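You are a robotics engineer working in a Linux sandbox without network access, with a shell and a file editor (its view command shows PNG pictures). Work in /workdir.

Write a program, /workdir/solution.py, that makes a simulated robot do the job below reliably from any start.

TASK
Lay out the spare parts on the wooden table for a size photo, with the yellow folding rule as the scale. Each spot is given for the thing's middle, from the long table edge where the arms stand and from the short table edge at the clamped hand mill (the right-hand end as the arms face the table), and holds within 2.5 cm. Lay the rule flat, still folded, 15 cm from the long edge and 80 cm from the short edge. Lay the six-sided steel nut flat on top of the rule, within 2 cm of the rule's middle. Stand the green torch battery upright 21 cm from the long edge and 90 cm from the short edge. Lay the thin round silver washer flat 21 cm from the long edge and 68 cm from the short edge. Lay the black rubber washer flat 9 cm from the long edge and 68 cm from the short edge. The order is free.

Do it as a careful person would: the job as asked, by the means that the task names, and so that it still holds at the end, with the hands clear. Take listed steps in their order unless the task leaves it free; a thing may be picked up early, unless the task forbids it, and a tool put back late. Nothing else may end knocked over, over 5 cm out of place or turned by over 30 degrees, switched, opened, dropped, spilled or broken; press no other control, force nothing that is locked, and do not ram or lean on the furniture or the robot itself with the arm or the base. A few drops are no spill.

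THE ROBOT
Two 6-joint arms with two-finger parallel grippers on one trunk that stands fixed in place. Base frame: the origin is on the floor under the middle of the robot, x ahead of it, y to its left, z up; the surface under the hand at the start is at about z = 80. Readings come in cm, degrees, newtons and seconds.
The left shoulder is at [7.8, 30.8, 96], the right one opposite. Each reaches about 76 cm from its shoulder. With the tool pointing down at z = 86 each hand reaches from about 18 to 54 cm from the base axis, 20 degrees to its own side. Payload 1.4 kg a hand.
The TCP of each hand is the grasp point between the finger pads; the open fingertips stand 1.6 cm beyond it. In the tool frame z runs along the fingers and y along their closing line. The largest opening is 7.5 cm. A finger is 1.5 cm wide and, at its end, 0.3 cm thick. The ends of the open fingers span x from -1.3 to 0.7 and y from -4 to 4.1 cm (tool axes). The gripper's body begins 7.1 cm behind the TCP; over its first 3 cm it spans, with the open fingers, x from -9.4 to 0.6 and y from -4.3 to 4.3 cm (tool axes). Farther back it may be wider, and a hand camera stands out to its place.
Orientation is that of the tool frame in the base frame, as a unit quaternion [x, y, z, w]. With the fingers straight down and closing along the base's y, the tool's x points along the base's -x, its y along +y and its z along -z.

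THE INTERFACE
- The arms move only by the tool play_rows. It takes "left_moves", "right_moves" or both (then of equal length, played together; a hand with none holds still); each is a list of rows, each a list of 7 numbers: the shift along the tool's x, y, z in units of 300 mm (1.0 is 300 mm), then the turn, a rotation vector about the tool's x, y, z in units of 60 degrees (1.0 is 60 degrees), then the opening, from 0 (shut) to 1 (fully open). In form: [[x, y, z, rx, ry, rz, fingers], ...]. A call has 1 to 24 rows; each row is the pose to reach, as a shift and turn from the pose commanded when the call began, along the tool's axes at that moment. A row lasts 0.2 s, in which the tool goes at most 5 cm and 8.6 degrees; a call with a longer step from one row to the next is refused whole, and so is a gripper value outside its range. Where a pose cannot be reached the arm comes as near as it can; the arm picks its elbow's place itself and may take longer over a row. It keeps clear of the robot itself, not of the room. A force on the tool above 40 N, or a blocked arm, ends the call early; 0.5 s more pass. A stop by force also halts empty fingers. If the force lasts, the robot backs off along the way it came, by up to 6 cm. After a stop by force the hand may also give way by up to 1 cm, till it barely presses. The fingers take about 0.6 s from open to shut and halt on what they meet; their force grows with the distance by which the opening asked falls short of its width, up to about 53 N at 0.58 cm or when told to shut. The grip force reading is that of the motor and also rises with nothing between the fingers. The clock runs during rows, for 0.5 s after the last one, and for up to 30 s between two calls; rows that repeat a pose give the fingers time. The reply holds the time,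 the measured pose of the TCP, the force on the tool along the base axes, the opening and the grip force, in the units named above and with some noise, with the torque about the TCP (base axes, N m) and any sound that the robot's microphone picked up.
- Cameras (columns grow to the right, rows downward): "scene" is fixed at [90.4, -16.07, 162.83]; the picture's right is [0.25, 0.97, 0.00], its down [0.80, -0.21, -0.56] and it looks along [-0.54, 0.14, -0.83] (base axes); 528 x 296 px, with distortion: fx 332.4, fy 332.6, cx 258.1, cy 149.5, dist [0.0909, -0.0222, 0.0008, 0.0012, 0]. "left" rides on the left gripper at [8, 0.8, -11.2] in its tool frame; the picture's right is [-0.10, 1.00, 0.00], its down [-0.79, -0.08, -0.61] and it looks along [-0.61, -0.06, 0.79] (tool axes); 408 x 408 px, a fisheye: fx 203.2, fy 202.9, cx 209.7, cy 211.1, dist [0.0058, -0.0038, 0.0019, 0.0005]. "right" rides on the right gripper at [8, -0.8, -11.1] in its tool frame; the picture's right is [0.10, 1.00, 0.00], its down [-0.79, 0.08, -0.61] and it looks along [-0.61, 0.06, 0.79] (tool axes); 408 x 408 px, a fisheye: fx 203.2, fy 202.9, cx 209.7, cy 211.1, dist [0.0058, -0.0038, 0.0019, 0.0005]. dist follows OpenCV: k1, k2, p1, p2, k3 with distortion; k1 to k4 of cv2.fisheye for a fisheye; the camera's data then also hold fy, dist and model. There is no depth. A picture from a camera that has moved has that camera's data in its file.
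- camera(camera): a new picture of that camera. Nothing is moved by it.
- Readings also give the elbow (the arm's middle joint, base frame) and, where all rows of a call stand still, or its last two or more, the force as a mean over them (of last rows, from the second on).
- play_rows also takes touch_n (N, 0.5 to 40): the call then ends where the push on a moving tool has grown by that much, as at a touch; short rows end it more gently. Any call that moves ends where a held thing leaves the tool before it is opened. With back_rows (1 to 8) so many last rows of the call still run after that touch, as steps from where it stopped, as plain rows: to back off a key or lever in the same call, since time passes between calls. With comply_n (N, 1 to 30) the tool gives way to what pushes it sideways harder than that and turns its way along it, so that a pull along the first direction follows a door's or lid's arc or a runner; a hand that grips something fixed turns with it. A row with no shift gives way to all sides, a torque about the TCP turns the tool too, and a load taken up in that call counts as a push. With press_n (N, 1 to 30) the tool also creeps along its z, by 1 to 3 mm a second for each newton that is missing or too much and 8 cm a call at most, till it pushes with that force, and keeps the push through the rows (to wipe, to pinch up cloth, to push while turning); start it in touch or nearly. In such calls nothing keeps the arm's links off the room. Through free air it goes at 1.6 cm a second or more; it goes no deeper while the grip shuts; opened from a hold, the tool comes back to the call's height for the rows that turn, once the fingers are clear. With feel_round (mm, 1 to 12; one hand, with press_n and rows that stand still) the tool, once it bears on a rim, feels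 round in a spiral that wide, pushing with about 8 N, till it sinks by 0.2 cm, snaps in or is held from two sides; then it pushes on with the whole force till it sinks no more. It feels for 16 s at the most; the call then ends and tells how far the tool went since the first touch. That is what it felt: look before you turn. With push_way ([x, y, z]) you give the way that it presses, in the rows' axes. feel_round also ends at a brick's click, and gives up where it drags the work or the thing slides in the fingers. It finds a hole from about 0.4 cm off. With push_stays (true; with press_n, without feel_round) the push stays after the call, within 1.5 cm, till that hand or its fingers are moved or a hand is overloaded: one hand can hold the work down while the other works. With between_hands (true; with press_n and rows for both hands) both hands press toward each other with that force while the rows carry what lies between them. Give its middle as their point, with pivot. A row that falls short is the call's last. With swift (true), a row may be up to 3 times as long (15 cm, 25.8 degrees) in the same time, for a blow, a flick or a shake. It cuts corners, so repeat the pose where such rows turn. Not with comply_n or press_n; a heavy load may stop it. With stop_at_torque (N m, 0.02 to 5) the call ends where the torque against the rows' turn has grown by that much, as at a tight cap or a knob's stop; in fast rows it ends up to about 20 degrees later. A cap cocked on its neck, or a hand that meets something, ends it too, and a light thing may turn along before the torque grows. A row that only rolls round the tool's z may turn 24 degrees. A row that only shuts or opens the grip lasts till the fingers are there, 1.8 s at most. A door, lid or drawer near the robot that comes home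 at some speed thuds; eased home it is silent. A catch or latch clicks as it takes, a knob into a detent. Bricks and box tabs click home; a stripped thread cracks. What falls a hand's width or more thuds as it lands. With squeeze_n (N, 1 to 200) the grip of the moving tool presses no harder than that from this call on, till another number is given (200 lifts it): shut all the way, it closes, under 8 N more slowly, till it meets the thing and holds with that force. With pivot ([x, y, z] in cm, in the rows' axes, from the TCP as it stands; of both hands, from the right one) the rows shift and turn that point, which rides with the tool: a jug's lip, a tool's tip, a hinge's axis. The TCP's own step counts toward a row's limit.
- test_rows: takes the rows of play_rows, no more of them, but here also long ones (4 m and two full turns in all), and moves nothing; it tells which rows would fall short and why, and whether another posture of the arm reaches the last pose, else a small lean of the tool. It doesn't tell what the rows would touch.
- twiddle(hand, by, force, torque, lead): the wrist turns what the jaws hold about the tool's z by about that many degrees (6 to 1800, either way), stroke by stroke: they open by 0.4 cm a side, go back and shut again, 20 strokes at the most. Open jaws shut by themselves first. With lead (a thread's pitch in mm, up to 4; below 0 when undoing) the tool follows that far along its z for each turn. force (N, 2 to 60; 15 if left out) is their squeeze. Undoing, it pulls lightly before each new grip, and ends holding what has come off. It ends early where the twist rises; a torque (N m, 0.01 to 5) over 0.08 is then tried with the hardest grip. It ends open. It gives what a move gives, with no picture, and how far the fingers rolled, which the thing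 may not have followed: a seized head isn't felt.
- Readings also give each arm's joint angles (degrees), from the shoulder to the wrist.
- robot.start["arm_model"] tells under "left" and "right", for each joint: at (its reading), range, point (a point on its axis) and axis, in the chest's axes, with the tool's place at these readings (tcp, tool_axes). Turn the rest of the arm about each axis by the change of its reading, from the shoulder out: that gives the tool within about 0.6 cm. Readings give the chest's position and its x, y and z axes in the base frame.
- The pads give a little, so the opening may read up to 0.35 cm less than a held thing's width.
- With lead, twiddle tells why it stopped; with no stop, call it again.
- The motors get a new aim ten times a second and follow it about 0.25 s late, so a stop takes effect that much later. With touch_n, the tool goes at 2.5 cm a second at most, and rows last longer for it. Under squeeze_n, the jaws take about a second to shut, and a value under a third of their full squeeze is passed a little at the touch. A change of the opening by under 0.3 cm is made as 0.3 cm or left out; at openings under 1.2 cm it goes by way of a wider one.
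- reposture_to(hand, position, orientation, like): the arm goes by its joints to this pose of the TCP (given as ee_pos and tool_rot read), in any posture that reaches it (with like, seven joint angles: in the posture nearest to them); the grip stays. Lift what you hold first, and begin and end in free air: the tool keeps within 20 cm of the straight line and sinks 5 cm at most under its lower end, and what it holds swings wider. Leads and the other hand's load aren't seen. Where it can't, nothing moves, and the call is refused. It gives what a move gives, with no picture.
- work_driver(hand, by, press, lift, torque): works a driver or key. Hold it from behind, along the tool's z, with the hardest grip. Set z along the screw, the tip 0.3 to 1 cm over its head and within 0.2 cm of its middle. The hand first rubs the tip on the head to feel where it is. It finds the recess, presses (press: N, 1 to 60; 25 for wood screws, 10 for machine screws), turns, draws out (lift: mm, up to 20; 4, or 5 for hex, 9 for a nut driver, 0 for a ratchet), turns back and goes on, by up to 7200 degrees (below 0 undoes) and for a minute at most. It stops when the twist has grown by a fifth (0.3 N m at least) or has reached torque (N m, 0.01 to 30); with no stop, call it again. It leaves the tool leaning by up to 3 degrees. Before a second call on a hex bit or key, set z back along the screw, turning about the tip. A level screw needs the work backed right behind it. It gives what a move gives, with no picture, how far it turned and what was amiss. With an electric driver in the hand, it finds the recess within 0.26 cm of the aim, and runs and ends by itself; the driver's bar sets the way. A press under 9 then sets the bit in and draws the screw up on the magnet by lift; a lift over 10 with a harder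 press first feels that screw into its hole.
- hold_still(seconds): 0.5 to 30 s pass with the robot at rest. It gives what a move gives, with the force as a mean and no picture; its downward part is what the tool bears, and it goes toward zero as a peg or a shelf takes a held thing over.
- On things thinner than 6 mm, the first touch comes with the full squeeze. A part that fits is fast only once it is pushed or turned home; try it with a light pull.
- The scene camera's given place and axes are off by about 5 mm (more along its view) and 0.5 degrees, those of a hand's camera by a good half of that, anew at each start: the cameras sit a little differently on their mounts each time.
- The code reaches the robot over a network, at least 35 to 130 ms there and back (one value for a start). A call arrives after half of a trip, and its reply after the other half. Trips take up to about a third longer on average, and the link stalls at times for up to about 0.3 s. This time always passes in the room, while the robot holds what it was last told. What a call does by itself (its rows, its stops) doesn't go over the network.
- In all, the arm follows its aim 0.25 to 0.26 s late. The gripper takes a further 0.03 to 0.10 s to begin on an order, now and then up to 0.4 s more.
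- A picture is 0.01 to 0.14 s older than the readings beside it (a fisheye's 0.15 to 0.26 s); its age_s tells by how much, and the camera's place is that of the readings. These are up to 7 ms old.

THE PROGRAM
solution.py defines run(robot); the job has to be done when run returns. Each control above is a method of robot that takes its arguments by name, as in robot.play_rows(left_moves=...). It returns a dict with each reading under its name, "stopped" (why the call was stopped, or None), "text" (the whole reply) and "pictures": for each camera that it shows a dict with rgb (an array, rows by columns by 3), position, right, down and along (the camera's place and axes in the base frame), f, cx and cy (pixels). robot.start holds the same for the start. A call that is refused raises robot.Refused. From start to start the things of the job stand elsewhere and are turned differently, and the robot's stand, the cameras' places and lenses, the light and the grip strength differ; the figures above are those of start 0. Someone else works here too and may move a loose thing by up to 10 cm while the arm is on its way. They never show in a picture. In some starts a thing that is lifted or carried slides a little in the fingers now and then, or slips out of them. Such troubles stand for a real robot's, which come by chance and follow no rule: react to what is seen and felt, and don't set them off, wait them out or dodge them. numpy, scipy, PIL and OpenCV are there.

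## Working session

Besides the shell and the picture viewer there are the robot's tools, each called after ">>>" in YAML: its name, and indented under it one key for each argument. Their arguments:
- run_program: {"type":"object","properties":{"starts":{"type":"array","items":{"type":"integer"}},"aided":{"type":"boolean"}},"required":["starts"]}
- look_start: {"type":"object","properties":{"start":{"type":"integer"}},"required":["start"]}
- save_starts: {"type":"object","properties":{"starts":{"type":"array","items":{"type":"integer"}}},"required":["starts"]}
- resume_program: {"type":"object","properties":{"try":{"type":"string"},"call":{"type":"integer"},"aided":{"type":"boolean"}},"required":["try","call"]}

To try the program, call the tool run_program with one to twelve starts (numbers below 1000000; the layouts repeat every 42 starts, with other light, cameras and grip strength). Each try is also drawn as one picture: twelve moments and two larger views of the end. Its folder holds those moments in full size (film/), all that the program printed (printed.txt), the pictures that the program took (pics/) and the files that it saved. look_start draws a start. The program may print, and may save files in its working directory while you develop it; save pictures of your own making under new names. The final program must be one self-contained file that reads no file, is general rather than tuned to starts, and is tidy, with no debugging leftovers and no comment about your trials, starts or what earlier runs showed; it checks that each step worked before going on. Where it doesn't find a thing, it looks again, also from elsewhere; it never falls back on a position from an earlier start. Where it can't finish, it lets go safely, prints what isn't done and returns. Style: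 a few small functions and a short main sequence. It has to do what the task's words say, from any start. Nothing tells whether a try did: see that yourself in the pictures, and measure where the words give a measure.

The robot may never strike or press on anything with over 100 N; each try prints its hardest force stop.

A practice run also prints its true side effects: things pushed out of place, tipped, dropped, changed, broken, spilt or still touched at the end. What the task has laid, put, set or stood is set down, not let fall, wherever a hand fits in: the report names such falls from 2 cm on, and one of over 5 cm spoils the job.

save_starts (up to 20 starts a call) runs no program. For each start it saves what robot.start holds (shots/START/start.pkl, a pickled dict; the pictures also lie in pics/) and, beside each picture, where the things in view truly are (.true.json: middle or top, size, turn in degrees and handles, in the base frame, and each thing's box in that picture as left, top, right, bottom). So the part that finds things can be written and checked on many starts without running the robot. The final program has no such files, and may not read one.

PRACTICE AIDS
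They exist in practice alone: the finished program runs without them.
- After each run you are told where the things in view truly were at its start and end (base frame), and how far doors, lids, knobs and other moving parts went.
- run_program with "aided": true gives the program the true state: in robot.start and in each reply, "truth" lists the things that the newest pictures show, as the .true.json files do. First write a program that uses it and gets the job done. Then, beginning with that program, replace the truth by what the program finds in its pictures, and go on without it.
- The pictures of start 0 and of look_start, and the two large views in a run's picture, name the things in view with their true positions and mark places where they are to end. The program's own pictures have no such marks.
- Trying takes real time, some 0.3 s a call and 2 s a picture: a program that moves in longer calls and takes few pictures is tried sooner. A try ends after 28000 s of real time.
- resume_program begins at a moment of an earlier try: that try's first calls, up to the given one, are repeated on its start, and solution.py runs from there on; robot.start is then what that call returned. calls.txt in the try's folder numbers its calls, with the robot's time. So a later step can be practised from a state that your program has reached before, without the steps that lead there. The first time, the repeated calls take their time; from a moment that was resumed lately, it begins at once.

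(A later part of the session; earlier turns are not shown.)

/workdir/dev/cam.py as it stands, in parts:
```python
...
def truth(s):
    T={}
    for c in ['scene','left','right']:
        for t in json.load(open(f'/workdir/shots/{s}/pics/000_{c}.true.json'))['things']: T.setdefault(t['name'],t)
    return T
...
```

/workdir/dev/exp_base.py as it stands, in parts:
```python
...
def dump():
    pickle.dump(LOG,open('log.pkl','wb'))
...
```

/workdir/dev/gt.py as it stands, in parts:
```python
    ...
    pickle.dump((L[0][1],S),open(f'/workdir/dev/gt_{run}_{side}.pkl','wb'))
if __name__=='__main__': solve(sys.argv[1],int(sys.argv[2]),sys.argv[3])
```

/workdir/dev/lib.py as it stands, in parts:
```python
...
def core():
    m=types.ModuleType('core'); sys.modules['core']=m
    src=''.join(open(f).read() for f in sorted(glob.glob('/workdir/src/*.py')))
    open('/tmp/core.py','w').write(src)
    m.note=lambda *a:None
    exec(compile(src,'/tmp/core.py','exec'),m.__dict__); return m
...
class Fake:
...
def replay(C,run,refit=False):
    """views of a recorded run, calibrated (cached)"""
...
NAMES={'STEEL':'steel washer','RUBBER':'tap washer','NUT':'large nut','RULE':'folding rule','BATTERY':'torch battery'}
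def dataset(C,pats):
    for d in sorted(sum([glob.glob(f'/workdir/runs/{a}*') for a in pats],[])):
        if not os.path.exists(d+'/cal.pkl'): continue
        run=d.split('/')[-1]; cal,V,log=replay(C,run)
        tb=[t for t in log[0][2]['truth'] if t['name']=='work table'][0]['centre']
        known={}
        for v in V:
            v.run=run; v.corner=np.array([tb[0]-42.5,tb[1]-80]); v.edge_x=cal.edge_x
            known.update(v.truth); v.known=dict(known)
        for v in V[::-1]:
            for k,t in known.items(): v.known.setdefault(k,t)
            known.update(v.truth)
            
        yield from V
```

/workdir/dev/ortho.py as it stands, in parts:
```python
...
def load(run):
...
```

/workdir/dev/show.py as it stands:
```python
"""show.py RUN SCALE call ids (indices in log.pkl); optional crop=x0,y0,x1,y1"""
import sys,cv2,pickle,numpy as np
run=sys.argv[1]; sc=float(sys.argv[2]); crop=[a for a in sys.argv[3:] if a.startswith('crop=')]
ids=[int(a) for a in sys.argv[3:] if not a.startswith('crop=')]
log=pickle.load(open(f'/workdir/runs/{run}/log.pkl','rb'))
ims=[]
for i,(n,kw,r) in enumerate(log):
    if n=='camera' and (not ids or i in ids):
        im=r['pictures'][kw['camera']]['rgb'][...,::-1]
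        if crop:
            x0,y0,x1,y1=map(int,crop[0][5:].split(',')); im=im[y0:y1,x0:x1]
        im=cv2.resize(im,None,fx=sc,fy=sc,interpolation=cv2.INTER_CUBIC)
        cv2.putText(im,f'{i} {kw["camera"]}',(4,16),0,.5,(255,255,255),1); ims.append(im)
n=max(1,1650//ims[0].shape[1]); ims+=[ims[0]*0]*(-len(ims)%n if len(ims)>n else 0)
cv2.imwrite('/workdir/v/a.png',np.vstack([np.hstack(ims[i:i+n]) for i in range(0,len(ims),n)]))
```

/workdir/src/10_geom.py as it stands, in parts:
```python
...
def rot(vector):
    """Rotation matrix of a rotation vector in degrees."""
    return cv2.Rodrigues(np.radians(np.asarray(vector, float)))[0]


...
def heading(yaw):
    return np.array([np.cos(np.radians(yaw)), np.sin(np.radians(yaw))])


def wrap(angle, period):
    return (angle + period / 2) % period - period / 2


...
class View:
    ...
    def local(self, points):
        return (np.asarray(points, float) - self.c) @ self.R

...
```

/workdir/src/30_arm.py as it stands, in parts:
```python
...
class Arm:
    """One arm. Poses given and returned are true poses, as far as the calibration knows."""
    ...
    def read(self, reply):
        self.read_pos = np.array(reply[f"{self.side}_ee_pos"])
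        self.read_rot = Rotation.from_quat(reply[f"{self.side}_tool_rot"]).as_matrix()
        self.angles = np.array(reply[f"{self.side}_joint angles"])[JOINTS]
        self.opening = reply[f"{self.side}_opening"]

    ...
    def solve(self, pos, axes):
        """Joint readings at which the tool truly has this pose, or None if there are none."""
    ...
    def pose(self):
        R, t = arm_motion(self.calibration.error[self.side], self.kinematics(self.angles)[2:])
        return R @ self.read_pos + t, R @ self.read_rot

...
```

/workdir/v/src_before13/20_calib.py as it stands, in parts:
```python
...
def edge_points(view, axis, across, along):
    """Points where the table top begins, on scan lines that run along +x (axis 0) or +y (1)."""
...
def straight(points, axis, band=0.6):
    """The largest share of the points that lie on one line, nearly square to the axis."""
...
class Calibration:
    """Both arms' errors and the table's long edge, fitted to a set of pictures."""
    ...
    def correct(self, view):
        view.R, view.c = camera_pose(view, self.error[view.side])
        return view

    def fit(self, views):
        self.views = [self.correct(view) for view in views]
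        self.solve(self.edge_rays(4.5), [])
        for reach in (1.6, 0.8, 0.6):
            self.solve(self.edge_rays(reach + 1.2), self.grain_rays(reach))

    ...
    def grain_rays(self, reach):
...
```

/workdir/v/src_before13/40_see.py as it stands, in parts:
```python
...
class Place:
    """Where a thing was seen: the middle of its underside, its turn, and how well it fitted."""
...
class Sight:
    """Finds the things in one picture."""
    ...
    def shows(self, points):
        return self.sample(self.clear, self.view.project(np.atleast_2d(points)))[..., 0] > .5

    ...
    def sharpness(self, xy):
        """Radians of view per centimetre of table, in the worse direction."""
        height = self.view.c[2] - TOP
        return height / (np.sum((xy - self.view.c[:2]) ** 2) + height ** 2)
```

View /workdir/v/a.png

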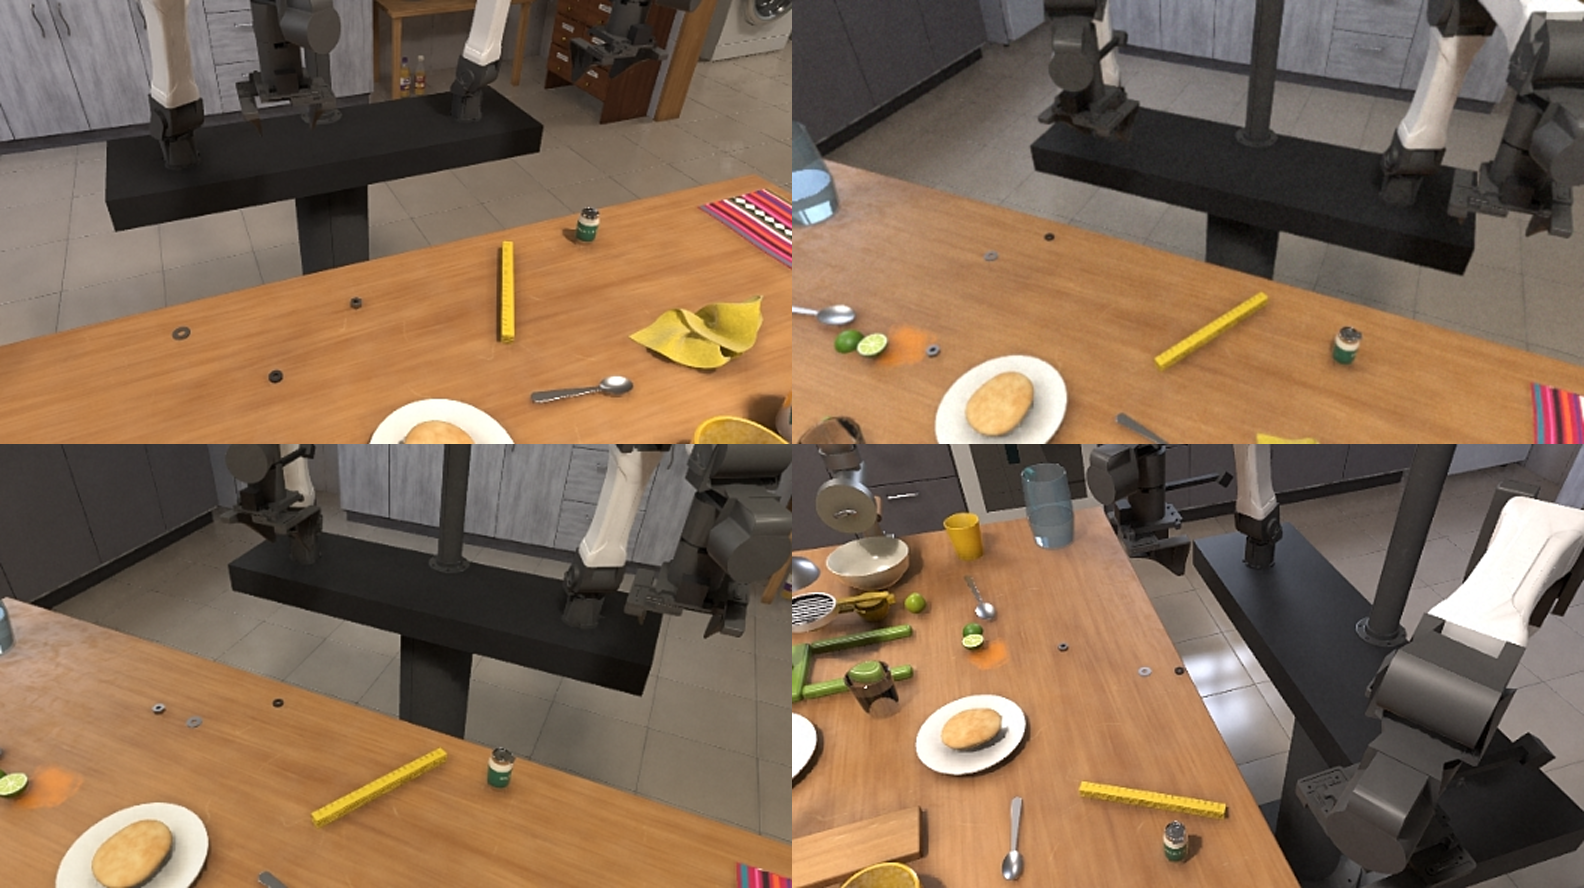

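```bash
cd /workdir/dev; cat > t_err.py <<'E'
"""measured minus true place of each thing, per view"""
from lib import *
C=core()
def errs(V,corner,true_corner,quiet=False):
    out=[]
    for v in V:
        s=C.Sight(v); row=[]
        for k,n in NAMES.items():
            t=v.truth.get(n); k=getattr(C,k)
            if not t or v.opening<1.9 and v.call>27: continue
            xy=np.array(t['centre'][:2])
            if s.sharpness(xy)<.022 or not s.shows(np.r_[xy,80.5])[0]: continue
            z=81.65 if k is C.NUT and t['centre'][2]>81.5 else 80
            p=s.fit(k,C.Place(xy+corner-true_corner,t['yaw'],z),2.2)
            if p.score<.45: continue
            e=p.xy-corner-(xy-true_corner); row.append(f'{n.split()[0][:5]}{e}'); out.append((v.side,v.call,n,e))
        if not quiet:
            ax=v.tool0
            print(v.call,v.side,v.tcp0.round(),'lean %.0f'%np.degrees(np.arccos(-ax[2,2])),*row)
    return out
if __name__=='__main__':
    run=sys.argv[1]; cal,V,log=replay(C,run)
    tb=[t for t in log[0][2]['truth'] if t['name']=='work table'][0]['centre']; tc=np.array([tb[0]-42.5,tb[1]-80])
    corner=np.array([float(x) for x in [l for l in open(f'/workdir/runs/{run}/notes.txt') if l.startswith('survey')][0].split('[')[1].split(']')[0].split()])
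    print(corner-tc,cal.error)
    errs(V,corner,tc)
    if len(sys.argv)>2:
        cal.fit(V[:14]); m=cal.grain_rays(.6)
        from collections import Counter
        print(sorted(Counter((V[a].side[0]+str(V[a].call),V[b].side[0]+str(V[b].call)) for a,b,*_ in m if V[a].side!=V[b].side).items()))
        errs(V[:14],corner,tc)
E
python t_err.py 013_start14 x
```

```text
[-0.11  0.03] {'left': array([-0.37,  0.9 , -0.34,  3.72, -0.7 , -3.46,  1.11, -0.65,  0.23,  0.15,  0.3 ,  0.29, -0.27,  0.3 , -0.05]), 'right': array([-0.54,  0.3 , -0.15, -1.1 , -0.74,  3.82, -0.75, -0.04,  0.39, -0.2 , -0.29,  0.05, -0.04, -0.09,  0.09])}
0 left [ 28.  44. 101.] lean 1
0 right [ 30. -14. 102.] lean 0
3 right [ 41. -47.  99.] lean 6 steel[-0.33 -0.07]
5 right [ 43. -42.  95.] lean 9 steel[-0.17  0.06]
7 right [ 50. -36.  93.] lean 10 steel[-0.23  0.14]
9 right [ 60. -29.  92.] lean 25 tap[-0.07  0.13]
11 right [ 43. -24.  90.] lean 0 steel[-0.27  0.  ] large[-0.27  0.17]
13 right [ 54. -13.  94.] lean 20 tap[-0.1   0.17] large[-0.13  0.27]
15 right [43. -8. 95.] lean 4 large[-0.13  0.24]
18 left [49. 36. 97.] lean 10
20 left [59. 25. 94.] lean 25 foldi[ 0.  -0.9]
22 left [44. 20. 94.] lean 1 foldi[-0.34 -0.94] torch[-0.16 -0.43]
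24 left [51.  9. 93.] lean 15 foldi[-0.17 -0.97]
26 left [43.  3. 96.] lean 9 foldi[-0.13 -0.53]
30 right [ 59. -24.  87.] lean 20 tap[-0.13  0.13] large[-0.2   0.23]
32 right [ 59. -24.  83.] lean 20 tap[-0.26  0.1 ]
48 right [ 50. -15.  84.] lean 18 tap[0.04 0.13] large[0.03 0.3 ]
52 right [ 47. -34.  86.] lean 28 steel[-0.17 -0.06]
54 right [ 47. -34.  83.] lean 28 steel[-0.23 -0.03]
65 right [ 50. -30.  84.] lean 26 steel[-0.04  0.03]
67 right [ 50. -30.  85.] lean 27 steel[-0.34 -0.1 ]
69 right [ 49. -31.  83.] lean 28 steel[-0.1  -0.07]
85 right [ 62. -15.  85.] lean 28 steel[-0.03  0.13] large[-0.1  0.3]
90 left [54. 12. 89.] lean 33 foldi[-0.03 -0.93]
92 left [55. 12. 86.] lean 33 foldi[-0.1  -0.96]
108 left [54. -3. 87.] lean 31 tap[ 0.5  -2.14] large[ 0.47 -1.7 ] foldi[ 1.84 -1.26]
111 left [48. 32. 92.] lean 34 torch[ 0.27 -0.43]
113 left [48. 32. 90.] lean 35 torch[ 0.33 -0.43]
129 left [61.  7. 93.] lean 35 foldi[ 0.83 -1.6 ] torch[ 0.9  -1.33]
133 right [ 50. -10.  87.] lean 28 tap[0.  0.2] large[-0.04  0.3 ]
135 right [ 50. -10.  83.] lean 28 tap[-0.14  0.1 ] large[-0.17  0.17]
144 right [55. -4. 85.] lean 28
152 right [54. -3. 86.] lean 27 tap[ 0.07 -0.07] large[0.24 0.13] foldi[0.13 0.13]
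155 right [ 54. -14.  91.] lean 24 steel[-0.03  0.1 ] tap[-0.07  0.06] large[0.  0.2] foldi[0.13 0.3 ]
157 right [ 62. -15.  92.] lean 34 steel[ 0.03 -0.03] large[0.07 0.1 ] foldi[0.17 0.17]
159 right [57. -1. 92.] lean 34 steel[0.03 0.07] large[0.07 0.13] foldi[0.36 0.17]
162 left [62.  7. 93.] lean 39 large[ 1.26 -2.32] torch[ 1.93 -1.87]
[(('r11', 'l22'), 1), (('r13', 'l22'), 3), (('r13', 'l24'), 2), (('r13', 'l26'), 2), (('r15', 'l18'), 1), (('r15', 'l22'), 1), (('r15', 'l24'), 2), (('r15', 'l26'), 2), (('r3', 'l22'), 1), (('r9', 'l24'), 1)]
0 left [ 28.  44. 101.] lean 1
0 right [ 30. -14. 102.] lean 0
3 right [ 41. -47.  99.] lean 6 steel[-0.2   0.03]
5 right [ 43. -42.  95.] lean 9 steel[-0.17  0.1 ]
7 right [ 50. -36.  93.] lean 10 steel[-0.2  0.1]
9 right [ 60. -29.  92.] lean 25 tap[-0.14  0.1 ]
11 right [ 43. -24.  90.] lean 0 steel[-0.2   0.03] large[-0.17  0.17]
13 right [ 54. -13.  94.] lean 20 tap[-0.17  0.07] large[-0.17  0.17]
15 right [43. -8. 95.] lean 4 large[-0.17  0.23]
18 left [49. 36. 97.] lean 10
20 left [59. 25. 94.] lean 25 foldi[-0.17 -0.83]
22 left [44. 20. 94.] lean 1 foldi[-0.1  -0.87] torch[ 0.07 -0.36]
24 left [51.  9. 93.] lean 15 foldi[-0.3  -0.77]
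26 left [43.  3. 96.] lean 9 foldi[-0.1  -0.63]
```

```bash
cd /workdir/dev; python t_err.py 013_start15 x
```

```text
[ 0.12 -0.37] {'left': array([ 0.4 ,  0.53, -0.19, -2.87,  2.09, -2.76, -1.37, -0.42,  0.73, -0.06,  0.12, -0.07,  0.24,  0.35,  0.03]), 'right': array([-1.07,  0.03, -0.06,  0.35, -2.58,  1.73,  0.  , -0.67,  0.1 , -0.34,  0.38,  0.09, -0.2 ,  0.24,  0.26])}
0 left [ 30.  41. 102.] lean 1
0 right [ 28. -18. 102.] lean 0 tap[-0.37  0.07]
3 right [ 31. -47.  99.] lean 5 tap[-0.54 -0.4 ]
5 right [ 33. -42.  95.] lean 10 steel[-0.43 -0.14] tap[-0.47 -0.27]
7 right [ 40. -36.  93.] lean 10 steel[-0.27 -0.07] tap[-0.27 -0.13]
9 right [ 52. -29.  92.] lean 25 steel[-0.13  0.03]
11 right [ 33. -24.  91.] lean 0 steel[-0.27  0.  ] tap[-0.27  0.07]
13 right [ 47. -12.  94.] lean 20
15 right [35. -6. 97.] lean 5
18 left [39. 36. 97.] lean 10
20 left [51. 25. 94.] lean 25 foldi[-0.1   0.23]
22 left [34. 20. 94.] lean 0 foldi[-0.17 -0.06]
24 left [43.  8. 93.] lean 15 foldi[-0.26  0.07]
26 left [34.  2. 97.] lean 6 foldi[-0.03  0.23]
30 right [ 35. -28.  86.] lean 3 tap[-0.23  0.03]
32 right [ 35. -28.  83.] lean 3 tap[-0.33  0.07]
47 right [ 40. -20.  85.] lean 3 steel[-0.23  0.07] tap[-0.2   0.07]
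51 right [ 44. -35.  86.] lean 3 steel[-0.37 -0.13] tap[-0.33 -0.23]
53 right [ 43. -35.  83.] lean 3 steel[-0.4 -0.2] tap[-0.3 -0.3]
70 right [ 51. -20.  84.] lean 2 steel[-0.3  -0.03] tap[-0.53 -0.03]
75 left [45.  9. 87.] lean 18 foldi[-0.27  0.23]
77 left [45.  9. 84.] lean 18 foldi[-0.2   0.24]
94 left [44. -7. 86.] lean 18 tap[-0.1 -0.5] foldi[-0.07  0.06]
97 left [43. 27. 91.] lean 19 torch[0.27 0.44]
99 left [43. 27. 88.] lean 20 torch[0.4 0.5]
115 left [51.  3. 91.] lean 20 foldi[-0.14  0.  ]
119 right [ 64. -30.  87.] lean 29 large[-0.2  0. ]
121 right [ 64. -30.  83.] lean 28 large[-0.34 -0.03]
132 right [45. -8. 85.] lean 30
140 right [47. -8. 87.] lean 30 tap[ 0.1  -0.27] large[ 0.53 -0.1 ] foldi[ 1.27 -0.46] torch[1.87 0.9 ]
144 right [47. -8. 88.] lean 9 steel[-0.2  -0.17] tap[-0.23 -0.03] large[-0.2 -0.1] foldi[-0.23  0.  ] torch[0.53 0.73]
146 right [47. -9. 84.] lean 9 steel[-0.43  0.23] tap[-0.27  0.23] large[-0.37  0.07] foldi[-0.43  0.13]
161 right [42.  4. 86.] lean 9 large[-0.23  0.27] foldi[-0.47  0.03] torch[0.76 0.47]
165 right [47. -9. 86.] lean 3 tap[-0.27 -0.13] large[-0.17  0.23] foldi[-0.27  0.  ] torch[0.4  0.53]
169 right [41.  4. 87.] lean 3 large[-0.36  0.33] foldi[-0.46  0.17] torch[0.1 0.5]
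171 right [42.  5. 84.] lean 3 large[-0.3  0.4] torch[0.3  0.57]
180 right [45. -8. 84.] lean 6
188 right [46. -8. 87.] lean 6 tap[-0.26 -0.07] large[-0.1   0.07] foldi[-0.4   0.17] torch[0.47 0.67]
191 right [ 44. -18.  92.] lean 10 steel[-0.03 -0.17] tap[-0.1 -0.1] large[ 0.04 -0.03] foldi[0.   0.13]
193 right [ 56. -18.  92.] lean 27 steel[-0.07 -0.23] large[-0.  -0.2] foldi[ 0.07 -0.16]
196 left [55.  1. 92.] lean 33 large[-0.04 -0.1 ] foldi[ 0.   -0.07]
[(('l0', 'r15'), 3), (('r0', 'l18'), 2), (('r0', 'l22'), 4), (('r0', 'l24'), 3), (('r0', 'l26'), 8), (('r11', 'l22'), 2), (('r11', 'l24'), 4), (('r11', 'l26'), 6), (('r13', 'l22'), 9), (('r13', 'l24'), 14), (('r13', 'l26'), 13), (('r15', 'l18'), 5), (('r15', 'l20'), 2), (('r15', 'l22'), 11), (('r15', 'l24'), 9), (('r15', 'l26'), 6), (('r3', 'l22'), 2), (('r3', 'l24'), 2), (('r3', 'l26'), 3), (('r5', 'l24'), 2), (('r5', 'l26'), 5), (('r7', 'l22'), 3), (('r7', 'l24'), 9), (('r7', 'l26'), 9), (('r9', 'l22'), 1), (('r9', 'l24'), 2), (('r9', 'l26'), 7)]
0 left [ 30.  41. 102.] lean 1
0 right [ 28. -18. 102.] lean 0 tap[-0.27  0.03]
3 right [ 31. -47.  99.] lean 5 tap[-0.27 -0.1 ]
5 right [ 33. -42.  95.] lean 10 steel[-0.2  0. ] tap[-0.27 -0.07]
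7 right [ 40. -36.  93.] lean 10 steel[-0.17 -0.03] tap[-0.23 -0.03]
9 right [ 52. -29.  92.] lean 25 steel[-0.17 -0.03]
11 right [ 33. -24.  91.] lean 0 steel[-0.2  -0.07] tap[-0.23  0.  ]
13 right [ 47. -12.  94.] lean 20
15 right [35. -6. 97.] lean 5
18 left [39. 36. 97.] lean 10
20 left [51. 25. 94.] lean 25 foldi[-0.16  0.33]
22 left [34. 20. 94.] lean 0 foldi[0.   0.03]
24 left [43.  8. 93.] lean 15 foldi[-0.23  0.2 ]
26 left [34.  2. 97.] lean 6 foldi[-0.1   0.27]
```

```bash
cd /workdir/dev; cat > t_err2.py <<'E'
from t_err import *
import time
from collections import Counter
run=sys.argv[1]; cal,V,log=replay(C,run)
tb=[t for t in log[0][2]['truth'] if t['name']=='work table'][0]['centre']; tc=np.array([tb[0]-42.5,tb[1]-80])
corner=np.array([float(x) for x in [l for l in open(f'/workdir/runs/{run}/notes.txt') if l.startswith('survey')][0].split('[')[1].split(']')[0].split()])
extra=[v for v in V if v.call in map(int,sys.argv[2:])]
t=time.time(); cal.fit(V[:14]+extra); print(time.time()-t,cal.error,cal.matched)
W=cal.views; m=cal.grain_rays(.6)
print(sorted(Counter((W[a].side[0]+str(W[a].call),W[b].side[0]+str(W[b].call)) for a,b,*_ in m if W[a].side!=W[b].side).items()))
for v in V: cal.correct(v)
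errs([v for v in V if v.side=='left'],np.array([cal.edge_x,corner[1]]),tc)
E
python t_err2.py 013_start14 162 159 & python t_err.py 013_start11 | grep -v right; wait;  python show.py 013_start14 1.3 20 24 26 13 15 162
```

```text
0 left [ 28.  44. 101.] lean 1
18 left [50. 36. 97.] lean 10
20 left [59. 25. 94.] lean 25 foldi[ 0.1  -0.73]
22 left [45. 20. 94.] lean 0 foldi[-0.4 -0.9]
24 left [51. 10. 93.] lean 15 foldi[-0.23 -0.83] torch[ 0.03 -0.37]
26 left [42.  4. 95.] lean 6 foldi[-0.17 -0.5 ] torch[0.03 0.  ]
83 left [54. 13. 88.] lean 32 foldi[-0.1  -0.93]
85 left [55. 13. 85.] lean 33 foldi[ 0.2  -1.07]
101 left [54. -3. 87.] lean 31 tap[ 0.17 -1.44] foldi[ 0.4  -0.87]
104 left [47. 28. 92.] lean 33 torch[ 0.7 -0.6]
106 left [48. 27. 89.] lean 34 torch[ 0.73 -0.64]
122 left [60.  8. 91.] lean 33 foldi[ 0.43 -1.03] torch[ 0.7 -1. ]
156 left [61.  7. 93.] lean 39 large[ 0.63 -1.9 ] foldi[ 1.47 -1.77] torch[ 1.4  -1.37]
30.602235317230225 {'left': array([-0.4 ,  0.91, -0.33,  3.69, -0.72, -3.39,  1.09, -0.66,  0.27,  0.15,  0.27,  0.38, -0.29,  0.3 , -0.04]), 'right': array([-0.47,  0.37, -0.19, -1.1 , -0.72,  3.9 , -0.78, -0.15,  0.43, -0.22, -0.25,  0.06, -0.05, -0.1 ,  0.1 ])} {'left': 117, 'right': 266}
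[(('r0', 'l26'), 1), (('r11', 'l22'), 1), (('r13', 'l22'), 3), (('r13', 'l24'), 2), (('r13', 'l26'), 2), (('r15', 'l18'), 1), (('r15', 'l22'), 1), (('r15', 'l24'), 2), (('r15', 'l26'), 2), (('r3', 'l22'), 1), (('r9', 'l24'), 1)]
0 left [ 28.  44. 101.] lean 1
18 left [49. 36. 97.] lean 10
20 left [59. 25. 94.] lean 25 foldi[ 0.  -0.9]
22 left [44. 20. 94.] lean 1 foldi[-0.34 -0.94] torch[-0.16 -0.43]
24 left [51.  9. 93.] lean 15 foldi[-0.17 -0.97]
26 left [43.  3. 96.] lean 9 foldi[-0.13 -0.56]
90 left [54. 12. 89.] lean 33 foldi[-0.03 -0.93]
92 left [55. 12. 86.] lean 33 foldi[-0.1  -0.96]
108 left [54. -3. 87.] lean 31 tap[ 0.5  -2.17] large[ 0.47 -1.7 ] foldi[ 1.87 -1.26]
111 left [48. 32. 92.] lean 34 torch[ 0.3  -0.43]
113 left [48. 32. 90.] lean 35 torch[ 0.33 -0.43]
129 left [61.  7. 93.] lean 35 foldi[ 0.87 -1.63] torch[ 0.9  -1.34]
162 left [62.  7. 93.] lean 39 large[ 1.26 -2.32] torch[ 1.96 -1.87]
```

View /workdir/v/a.png

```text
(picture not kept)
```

```bash
cd /workdir/dev; cat gt.py | head -70; cat fit2.py | head -60; cat > t_tcp.py <<'E'
"""sideways error of the hand at grips and releases: as read, and calibrated"""
from lib import *
C=core(); rows=[]
for d in sorted(sum([glob.glob(f'/workdir/runs/{a}*') for a in sys.argv[1:]],[])):
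    run=d.split('/')[-1]; log=pickle.load(open(d+'/log.pkl','rb')); cal=C.Calibration(); cal.error,cal.edge_x=pickle.load(open(d+'/cal.pkl','rb'))
    arms={s:C.Arm(Fake(log[0][2]),s,cal) for s in ('left','right')}; out=[]; prev=None
    for i,(n,kw,r) in enumerate(log):
        if n!='play_rows': continue
        s='left' if 'left_moves' in kw else 'right'; f=kw[s+'_moves'][-1][6]; a=arms[s]
        ev=None
        if 'squeeze_n' in kw: ev=(i,r)
        elif f>0 and prev and prev[0]==0: ev=prev[1:]
        prev=(f,i,r)
        if not ev: continue
        j,q=ev; a.read(q); T=[t for t in q['truth'] if t['name'] in NAMES.values()]
        if a.opening<1 or not T: continue
        t=min(T,key=lambda t:np.linalg.norm(np.array(t['centre'][:2])-a.read_pos[:2])); c=np.array(t['centre'])
        if 'rule' in t['name']: c[2]+=.6
        p,R=a.pose(); e0=a.read_rot.T@(c-a.read_pos); e1=R.T@(c-p)
        if abs(e1[1])<3: out.append(f"{s[0]}{t['name'][:3]} {e0[1]:+.1f}/{e1[1]:+.1f}"); rows.append((s=='left',e0[1],e1[1]))
    print(run,' '.join(out))
rows=np.array(rows)
for l in (0,1): print(l,np.sqrt((rows[rows[:,0]==l,1:]**2).mean(0)),abs(rows[rows[:,0]==l,1:]).max(0))
E
python t_tcp.py 009 012 013
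```

```text
from ortho import *
from kin import Kin,J
from scipy.optimize import least_squares
from scipy import ndimage as ndi
import sys
def rays(p,uv):
    uv=np.asarray(uv,float); x=(uv[...,0]-p['cx'])/p['f']; y=(uv[...,1]-p['cy'])/p['fy']; rd=np.hypot(x,y)+1e-12; th=rd.copy(); d=p['dist']
    for _ in range(5):
        t2=th*th; th=rd/(1+t2*(d[0]+t2*(d[1]+t2*(d[2]+t2*d[3]))))
    return np.stack([np.sin(th)*x/rd,np.sin(th)*y/rd,np.cos(th)],-1)
def hit(r,R,c,z=80):
    d=r@R.T; return c+d*((z-c[2])/d[...,2])[...,None]
def blob(p,R,c,P,rad,win):
    res=.06
    o=ortho(p,R,c,P[0]-win,P[0]+win,P[1]-win,P[1]+win,res,z=P[2]).astype(np.float32)
    s=(o[...,2]+5)/(o[...,0]+5); s=cv2.GaussianBlur(s,(0,0),1)
    k=np.percentile(s,35); m=ndi.binary_fill_holes(s>k+.4*(0.95-k))
    lab,n=ndi.label(m); best=None
    for i in range(1,n+1):
        I=np.argwhere(lab==i); a=len(I)*res*res
        if I.min()==0 or I.max()>=len(m)-1: continue
        ev=np.linalg.eigvalsh(np.cov(I.T)) if len(I)>9 else [0,1]
        if not .75<a/(np.pi*rad*rad)<1.9 or ev[0]/ev[1]<.4: continue
        q=np.r_[P[:2]-win+I.mean(0)*res,P[2]]
        if best is None or np.linalg.norm(q-P)<np.linalg.norm(best-P): best=q
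    return None if best is None else (best-c)@R/np.linalg.norm(best-c)
def edge(p,R,c,ex,ey,win):
    res=.05; o=ortho(p,R,c,ex-win,ex+win,ey-75,ey+75,res).astype(np.float32)
    out=[]
    for j in range(0,o.shape[1]-40,60):
        s=o[:,j:j+20].mean(1); 
        if s.min()<8: continue
        g=ndi.gaussian_filter1d(s[:,0],2,order=1); i=np.argmax(g)
        if 10<i<len(g)-10 and g[i]>1.5 and s[i+8,0]>1.3*s[i+8,2] and s[i+8,0]>110:
            i=i+.5*(g[i-1]-g[i+1])/(g[i-1]-2*g[i]+g[i+1])
            q=np.array([ex-win+i*res,ey-75+(j+9.5)*res,80]); 
            if np.linalg.norm(q-c)<50: out.append((q-c)@R/np.linalg.norm(q-c))
    return np.array(out).reshape(-1,3)
RES=.2
def band(p,R,c,box):
    a,b,v=wood(p['rgb'])
    m=((a>0.15)&(a<0.55)&(b>0.1)&(b<0.75)&(v>50)&(b<1.8*a)).astype(np.uint8); m[262:]=0
    m=cv2.erode(m,np.ones((9,9))).astype(np.float32)
    l=np.log(p['rgb'].astype(np.float32).mean(2)+10)
    o=ortho(p,R,c,*box,RES/2,img=l); w=(ortho(p,R,c,*box,RES/2,img=m)>.99).astype(np.float32)
    X,Y=np.meshgrid(np.arange(box[0],box[1],RES/2),np.arange(box[2],box[3],RES/2),indexing='ij')
    d2=(X-c[0])**2+(Y-c[1])**2+(c[2]-80)**2; w*=(d2/(c[2]-80)/203<.4)&(X>box[0]+1)
    G=lambda s:cv2.GaussianBlur(o*w,(0,0),s)/(cv2.GaussianBlur(w,(0,0),s)+1e-4)
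    return (np.clip(G(1.5)-G(6),-.03,.03)*w)[::2,::2],w[::2,::2]
def match(A,B,rng):
    (a,wa),(b,wb)=A,B; out=[]; h,w=12,20; r=int(rng/RES)
    for i in range(h+r,a.shape[0]-h-r,h*3//2):
        for j in range(w+r,a.shape[1]-w-r,w*3//2):
            if wa[i-h:i+h,j-w:j+w].mean()<.85 or wb[i-h:i+h,j-w:j+w].mean()<.85: continue
            n=cv2.matchTemplate(b[i-h-r:i+h+r,j-w-r:j+w+r],a[i-h:i+h,j-w:j+w],cv2.TM_CCOEFF_NORMED)
            u,v=np.unravel_index(n.argmax(),n.shape)
            if n[u,v]<.55 or min(u,v)==0 or max(u,v)==2*r: continue
            k=n[u-1:u+2,v-1:v+2]; g=np.array([k[2,1]-k[0,1],k[1,2]-k[1,0]])/2
            xy=(k[2,2]+k[0,0]-k[0,2]-k[2,0])/4
            H=-np.array([[k[2,1]+k[0,1]-2*k[1,1],xy],[xy,k[1,2]+k[1,0]-2*k[1,1]]])
            if np.linalg.eigvalsh(H)[0]<=1e-3: continue
            d=np.linalg.solve(H,g)+[u-r,v-r]
            out.append((np.array([i,j])*RES,(np.array([i,j])+d)*RES,np.linalg.cholesky(H/(1.02-n[u,v])).T*5/RES))
    return out
def solve(run,st,side):
    L,S=load(run); S=[s for s in S if s['side']==side]; T=truth(st)
    for s in S: s['R0']=axes(s['pic']); s['c0']=np.array(s['pic']['position']); s['x']=np.zeros(6)
    pose=lambda s,x:(Rot.from_rotvec(x[:3]).as_matrix()@s['R0'],s['c0']+x[3:])
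    ex=T['work table']['centre'][0]-42.5; ey=T['work table']['centre'][1]
    lm=[(np.array(T[n]['centre'])+[0,0,.0],r) for n,r in [('steel washer',1.2),('tap washer',.9),('large nut',1.0)]]
from ortho import *; from kin import *; import sys
from scipy.optimize import least_squares
np.set_printoptions(suppress=True,linewidth=200,precision=2)
for run in ['004_start0','004_start4','004_start8']:
  for side in ['right','left']:
    st,S=pickle.load(open(f'gt_{run}_{side}.pkl','rb')); k=Kin(st,side)
    S=[s for s in S if s['sd'][:3].max()<.006]
    if len(S)<5: continue
    qs=np.array([np.array(s['r'][side+'_joint angles'])[J] for s in S])
    for mode in ['base','sep']:
        def res(v,full=False):
            out=[]
            for s,q in zip(S,qs):
                x0,Q0,A,P=k.fk(q); d=v[:6].copy()
                x,Q,_,_=k.fk(q+d); D=Q@Q0.T
                if mode=='sep': x=k.fk(q+v[12:18])[0]
                if mode=='base': x=x+v[12:15]
                R=D@s['R0']@Rot.from_rotvec(v[6:9],degrees=True).as_matrix(); c=x+D@(s['c0']-x0)+Q@v[9:12]
                e=np.r_[Rot.from_matrix(s['R']@R.T).as_rotvec(),s['c']-c]
                out.append(np.r_[np.degrees(e[:3]),e[3:]] if full else e/np.sqrt(s['sd']**2+np.array([.001]*3+[.05]*3)**2))
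            return np.array(out) if full else np.r_[np.ravel(out),v/np.array([5]*6+[.5]*3+[.4]*3+[5]*6)]
        f=least_squares(res,np.zeros(18)); v=f.x
        print(run,side,len(S),mode,'cost',round(f.cost),'rms',np.sqrt((res(v,True)**2).mean(0)),'\n   off',v[:6],'mount',v[6:12],'x',v[12:18])
009_start1 rtap -0.1/+0.4 rtap +0.1/+0.2 lfol +0.6/+0.2 lfol +0.8/+0.4 ltor -0.0/+0.1 ltor +0.7/+0.2 rlar +0.2/+0.2 rlar +0.3/+0.1 rste -0.1/+0.3 rste +0.1/+0.2
009_start11 rtap -0.0/-0.2 rtap -0.0/-0.2 rste -0.0/-0.1 rste -0.4/-0.4 lfol +0.5/+0.2 lfol +2.6/+1.8 ltor +0.2/+0.2 ltor +0.7/+0.4 rlar -0.2/-0.3 rlar -0.2/-0.2
009_start16 rste -0.0/-0.2 rste -0.4/-0.3 lfol +0.6/+0.4 lfol +1.1/+0.6 ltor +0.2/+0.4 ltor +0.7/+0.5 rlar -0.3/-0.3 rlar -0.6/-0.3 rtap +0.2/-0.0 rtap -0.4/-0.4
009_start22 rste -0.5/+0.0 rste +0.0/+0.4 rtap -0.1/+0.1 rtap -0.4/+0.1 lfol -0.3/-0.3 lfol -0.4/+0.0 ltor +0.1/-0.3 ltor -0.3/-0.1 rlar -0.1/+0.3 rlar -0.4/+0.0
009_start3 rtap -0.5/-0.0 rtap -0.8/-0.1 rste -0.1/+0.1 rste -0.1/+0.1 rste +0.0/+0.2 rste -0.7/+0.0 lfol -0.4/-0.1 lfol -0.7/+0.2 ltor +0.3/-0.2 ltor -0.5/+0.1 rlar +0.0/+0.3 rlar -1.2/-0.2
009_start5 rtap +0.6/-0.0 rtap +0.7/+0.2 rste +0.3/-0.0 rste +0.2/-0.0 lfol -0.0/-0.2 lfol -0.3/-0.2 ltor -0.0/-0.3 ltor -0.2/-0.2 rlar +0.3/+0.4 rfol +0.3/-0.2
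009_start7 rste -0.5/+0.0 rtap -0.4/+0.0 rtap -0.5/-0.0 rste -0.2/+0.2 rste -0.2/+0.2 lfol +0.3/-0.1 lfol +1.0/+0.0 ltor +0.1/-0.2 ltor +0.7/-0.1 rlar -0.2/+0.0 rlar -0.5/-0.0
009_start9 rtap +0.0/+0.2 rtap -0.1/-0.1 rste -0.1/+0.2 rste -0.1/-0.0 lfol +0.4/+0.0 lfol +0.8/+0.2 ltor +0.1/-0.1 ltor +0.7/+0.2 rlar -0.0/+0.0 rfol -0.3/-0.3
012_start10 rtap -0.4/+0.2 rtap -0.4/+0.2 rste +0.2/+0.4 rste -0.5/+0.4 lfol +0.5/+0.3 lfol +0.8/+0.3 ltor +0.2/+0.1 ltor +0.5/+0.3 rlar -0.0/+0.6 rlar -0.8/+0.2
012_start11 rtap +0.1/-0.0 rtap -0.1/-0.1 rste -0.1/-0.1 rste -0.3/-0.2 lfol +0.5/+0.1 lfol +1.8/+1.0 lfol +2.0/+1.0 rfol -0.5/-0.3 rfol -0.4/-0.3 ltor +0.1/+0.0 ltor +0.6/+0.1 rlar -0.2/-0.2 rlar -0.4/-0.4 rlar -0.2/-0.2 rlar -0.2/-0.2
012_start3 rtap -0.5/+0.0 rtap -0.7/+0.0 rste -0.1/+0.1 rste -0.7/+0.1 lfol -0.3/-0.0 lfol -0.8/+0.1 ltor +0.3/-0.2 ltor -0.5/-0.0 rlar -0.1/+0.2 rlar -1.1/-0.1
012_start4 rtap +0.6/+0.5 rtap +0.7/+0.2 rste +0.2/+0.5 rste +0.5/+0.3 lfol +0.0/+0.1 lfol +0.5/+0.2 ltor +0.2/-0.0 ltor +0.2/+0.1 rlar +0.4/+0.4 rfol +0.7/+0.1
012_start6 rtap -0.1/-0.2 rtap -0.1/+0.1 rste -0.1/+0.1 rste -0.0/+0.2 lfol +0.1/-0.1 lfol +0.2/-0.0 ltor -0.1/-0.3 ltor +0.1/-0.2 rlar +0.0/-0.2 rfol -0.1/+0.0
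012_start7 rste -0.3/+0.2 rste -0.4/+0.0 rste -0.2/+0.2 rtap -0.5/+0.1 rtap -0.4/+0.1 lfol +0.3/-0.0 lfol +0.8/-0.2 ltor +0.0/-0.2 ltor +0.7/-0.0 rlar -0.1/+0.2 rlar -0.0/+0.2 rlar -0.4/+0.0
012_start8 rtap -0.6/-0.3 rtap -0.9/-0.4 rste +0.8/-0.0 rste -0.5/-0.2 lfol +0.5/+0.3 lfol +1.0/+0.5 ltor -0.0/+0.3 ltor +0.7/+0.3 rlar -0.4/-0.2 rlar -1.4/-0.6
012_start9 rtap +0.0/+0.2 rtap -0.1/-0.0 rste +0.1/+0.3 rste -0.0/+0.0 lfol +0.4/+0.0 lfol +0.7/+0.1 ltor +0.0/-0.3 ltor +0.7/+0.1 rlar -0.0/+0.1 rlar -0.0/+0.0
013_start10 rtap -0.4/+0.2 rtap -0.4/+0.2 rste +0.2/+0.5 rste -0.5/+0.3 lfol +0.5/+0.3 lfol +0.9/+0.4 ltor +0.2/+0.1 ltor +0.5/+0.2 rlar -0.2/+0.4 rlar -0.9/+0.2
013_start11 rtap +0.0/-0.0 rtap -0.0/-0.1 rste -0.1/-0.2 rste -0.4/-0.3 lfol +0.6/+0.3 lfol +1.2/+0.4 ltor +0.1/+0.1 ltor +0.6/+0.2 rlar -0.1/-0.1 rlar -0.4/-0.3
013_start13 rtap -0.2/+0.2 rtap +0.2/+0.2 rste +0.0/+0.5 rste +0.0/+0.2 lfol +0.1/-0.3 lfol +0.0/-0.1 ltor +0.3/-0.2 ltor +0.1/-0.0 rlar +0.0/+0.2 rfol +0.3/+0.0
013_start14 rtap -0.1/-0.2 rtap +0.2/-0.2 rste +0.0/-0.0 rste +0.1/-0.1 rste +0.0/-0.2 lfol +0.8/+0.7 lfol +1.8/+0.9 ltor +0.2/+0.5 ltor +1.2/+0.8 rlar +0.1/-0.3 rfol +0.1/-0.2
013_start15 rtap +0.0/+0.3 rtap -0.1/+0.2 rste +0.2/+0.6 rste -0.2/+0.4 lfol -0.3/+0.2 lfol -0.6/+0.3 ltor -0.0/-0.1 ltor -0.2/+0.2 rlar -0.3/+0.5 rlar -0.4/+0.2 rlar -0.4/+0.1 rlar -0.4/-0.0 rlar +0.3/-0.1 rlar -0.2/+0.3
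013_start17 rtap +0.0/+0.4 rtap -0.4/+0.0 rste +0.0/+0.4 rste -0.2/-0.1 lfol +0.6/+0.2 lfol +1.1/+0.2 ltor +0.2/-0.1 ltor +0.7/+0.2 rlar -0.1/+0.3 rlar -0.6/+0.0
013_start18 rtap -0.3/+0.2 rtap -0.5/+0.2 rste -0.3/+0.3 rste -0.1/+0.4 lfol +0.3/+0.1 lfol +0.8/+0.3 ltor -0.1/-0.0 ltor +0.4/+0.2 rlar -0.0/+0.3 rlar -0.7/+0.1
013_start7 rste -0.4/+0.0 rste -0.2/+0.1 rtap -0.5/+0.0 rtap -0.4/+0.1 lfol +0.2/-0.1 lfol +0.9/-0.1 ltor +0.1/-0.2 ltor +0.6/-0.1 rlar -0.2/+0.0 rlar -0.4/+0.0
0 [0.39 0.24] [1.41 0.61]
1 [0.67 0.35] [2.61 1.78]
```

```bash
cd /workdir/dev; cat > t_pnp.py <<'E'
"""true camera pose of each view from the true places of the things and the table edge"""
from lib import *
from scipy.optimize import least_squares
C=core()
def pnp(v,ex):
    R0,c0=v.R.copy(),v.c.copy(); x=np.zeros(6); s=C.Sight(v); sd=np.full(6,9.)
    for reach in (2.2,1.0,.5):
        rays=[];P=[]
        for k,n in NAMES.items():
            t=v.known.get(n); k=getattr(C,k)
            if not t or (n not in v.truth and not v.trust): continue
            xy=np.array(t['centre'][:2])
            if s.sharpness(xy)<.011 or not s.shows(np.r_[xy,80.5])[0]: continue
            z=81.65 if k is C.NUT and t['centre'][2]>81.5 else 80
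            p=s.fit(k,C.Place(xy,t['yaw'],z),reach)
            if p.score<.5: continue
            h=2 if k is C.BATTERY else k.height*.8
            for e in ((-8,8) if k is C.RULE else (0,)):
                rays.append(v.local(np.r_[p.xy+e*C.heading(p.yaw),z+h])); P.append(np.r_[xy+e*C.heading(p.yaw+C.wrap(t['yaw']-p.yaw,180)),z+h])
        pts=C.straight(C.edge_points(v,0,ex+np.arange(-2.5,3.2,.05),v.c[1]+np.arange(-30,31,3.)),0)
        E=v.local(pts) if len(pts)>=6 else np.zeros((0,3))
        if len(rays)<2: return None
        rays=np.array(rays); rays/=np.linalg.norm(rays,axis=1,keepdims=True); P=np.array(P); E=E/np.linalg.norm(E,axis=1,keepdims=True)
        def res(x):
            R=C.rot(x[:3])@R0; c=c0+x[3:]; d=(P-c)@R; d/=np.linalg.norm(d,axis=1,keepdims=True)
            nrm=np.cross([0,1,0],[ex,0,80]-c); nrm/=np.linalg.norm(nrm)
            return np.r_[(d-rays).ravel()/.004,E@R.T@nrm/.006,x/[4,4,4,1.5,1.5,1.5]]
        f=least_squares(res,x,loss='soft_l1'); x=f.x; v.R,v.c=C.rot(x[:3])@R0,c0+x[3:]
        sd=np.sqrt(np.diag(np.linalg.inv(f.jac.T@f.jac)))
    return x,sd,len(rays),len(E),f.cost
out=[]
for d in sorted(sum([glob.glob(f'/workdir/runs/{a}*') for a in sys.argv[2:]],[])):
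    run=d.split('/')[-1]; cal,V,log=replay(C,run); tb=[t for t in log[0][2]['truth'] if t['name']=='work table'][0]['centre']
    known={}
    for v in V:
        for _,_,r in log[:v.call+1]: known.update({t['name']:t for t in r.get('truth',[])})
        v.known=dict(known); v.trust=True
        if v.call>27 and v.opening<2.5: continue
        r=pnp(v,tb[0]-42.5)
        if r is None or r[1][:3].max()>.7: continue
        x,sd,n,m,cost=r; q=np.array(log[v.call-1][2][v.side+'_joint angles'])[C.JOINTS] if v.call else np.zeros(6)
        ax=v.joints[0]
        print(run[4:],v.call,v.side[0],q.round(),'rot',x[:3],'about j4,5,6',np.linalg.solve(ax[3:].T,x[:3]),'shift',x[3:],'sd %.2f'%sd[:3].max(),n,m,round(cost),flush=True)
        out.append(dict(run=run,call=v.call,side=v.side,R=v.R,c=v.c,sd=sd,cost=cost,q=q))
pickle.dump(out,open(sys.argv[1],'wb'))
E
python t_pnp.py /tmp/pnp_a.pkl 013_start14 013_start11 > /tmp/a.txt & python t_pnp.py /tmp/pnp_b.pkl 013_start15 > /tmp/b.txt; wait; cat /tmp/a.txt /tmp/b.txt
```

```text
start11 101 l [ 36.  64.  35.  54. 105.  33.] rot [ 0.11 -0.7  -0.26] about j4,5,6 [-0.63  0.33 -0.47] shift [-0.29  0.46 -0.6 ] sd 0.59 5 0 1
start11 122 l [22. 56. 41. 49. 89.  0.] rot [ 0.45 -1.19  1.47] about j4,5,6 [-0.94  1.52  0.76] shift [-1.38  0.06 -0.25] sd 0.67 5 0 1
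start11 146 r [32. 60. 42. 56. 99. 14.] rot [-2.72  0.46 -0.35] about j4,5,6 [ 1.75  2.05 -0.48] shift [-0.05  0.4  -0.37] sd 0.53 6 0 6
start11 156 l [22. 54. 44. 43. 89.  1.] rot [0.33 0.38 0.96] about j4,5,6 [0.47 0.73 0.65] shift [-1.03  0.39 -0.63] sd 0.70 6 0 5
start14 129 l [23. 57. 35. 52. 91.  3.] rot [ 0.85 -0.35  1.06] about j4,5,6 [0.01 1.36 0.33] shift [-0.83  0.85 -0.16] sd 0.66 6 0 1
start14 133 r [ 24.  35.  87.  32.  84. -16.] rot [-0.67  0.15 -0.01] about j4,5,6 [ 0.43  0.49 -0.25] shift [ 0.09 -0.18  0.16] sd 0.57 5 10 3
start14 135 r [ 24.  38.  89.  26.  84. -18.] rot [-0.84  0.13 -0.07] about j4,5,6 [ 0.49  0.67 -0.26] shift [ 0.11 -0.09  0.28] sd 0.44 5 10 5
start14 152 r [ 32.  60.  42.  56. 106.  26.] rot [-1.25  0.14  0.09] about j4,5,6 [ 0.66  0.88 -0.47] shift [ 0.24  0.07 -0.43] sd 0.55 6 0 5
start15 169 r [ 48.  58.  42.  76.  89. -59.] rot [-0.78  0.72  0.03] about j4,5,6 [ 1.06 -0.02 -0.03] shift [ 0.41  0.45 -0.05] sd 0.65 3 6 3
start15 196 l [30. 52. 48. 48. 87.  2.] rot [0.71 0.24 0.41] about j4,5,6 [0.56 0.64 0.08] shift [-0.14  0.2   0.17] sd 0.70 5 0 0
```

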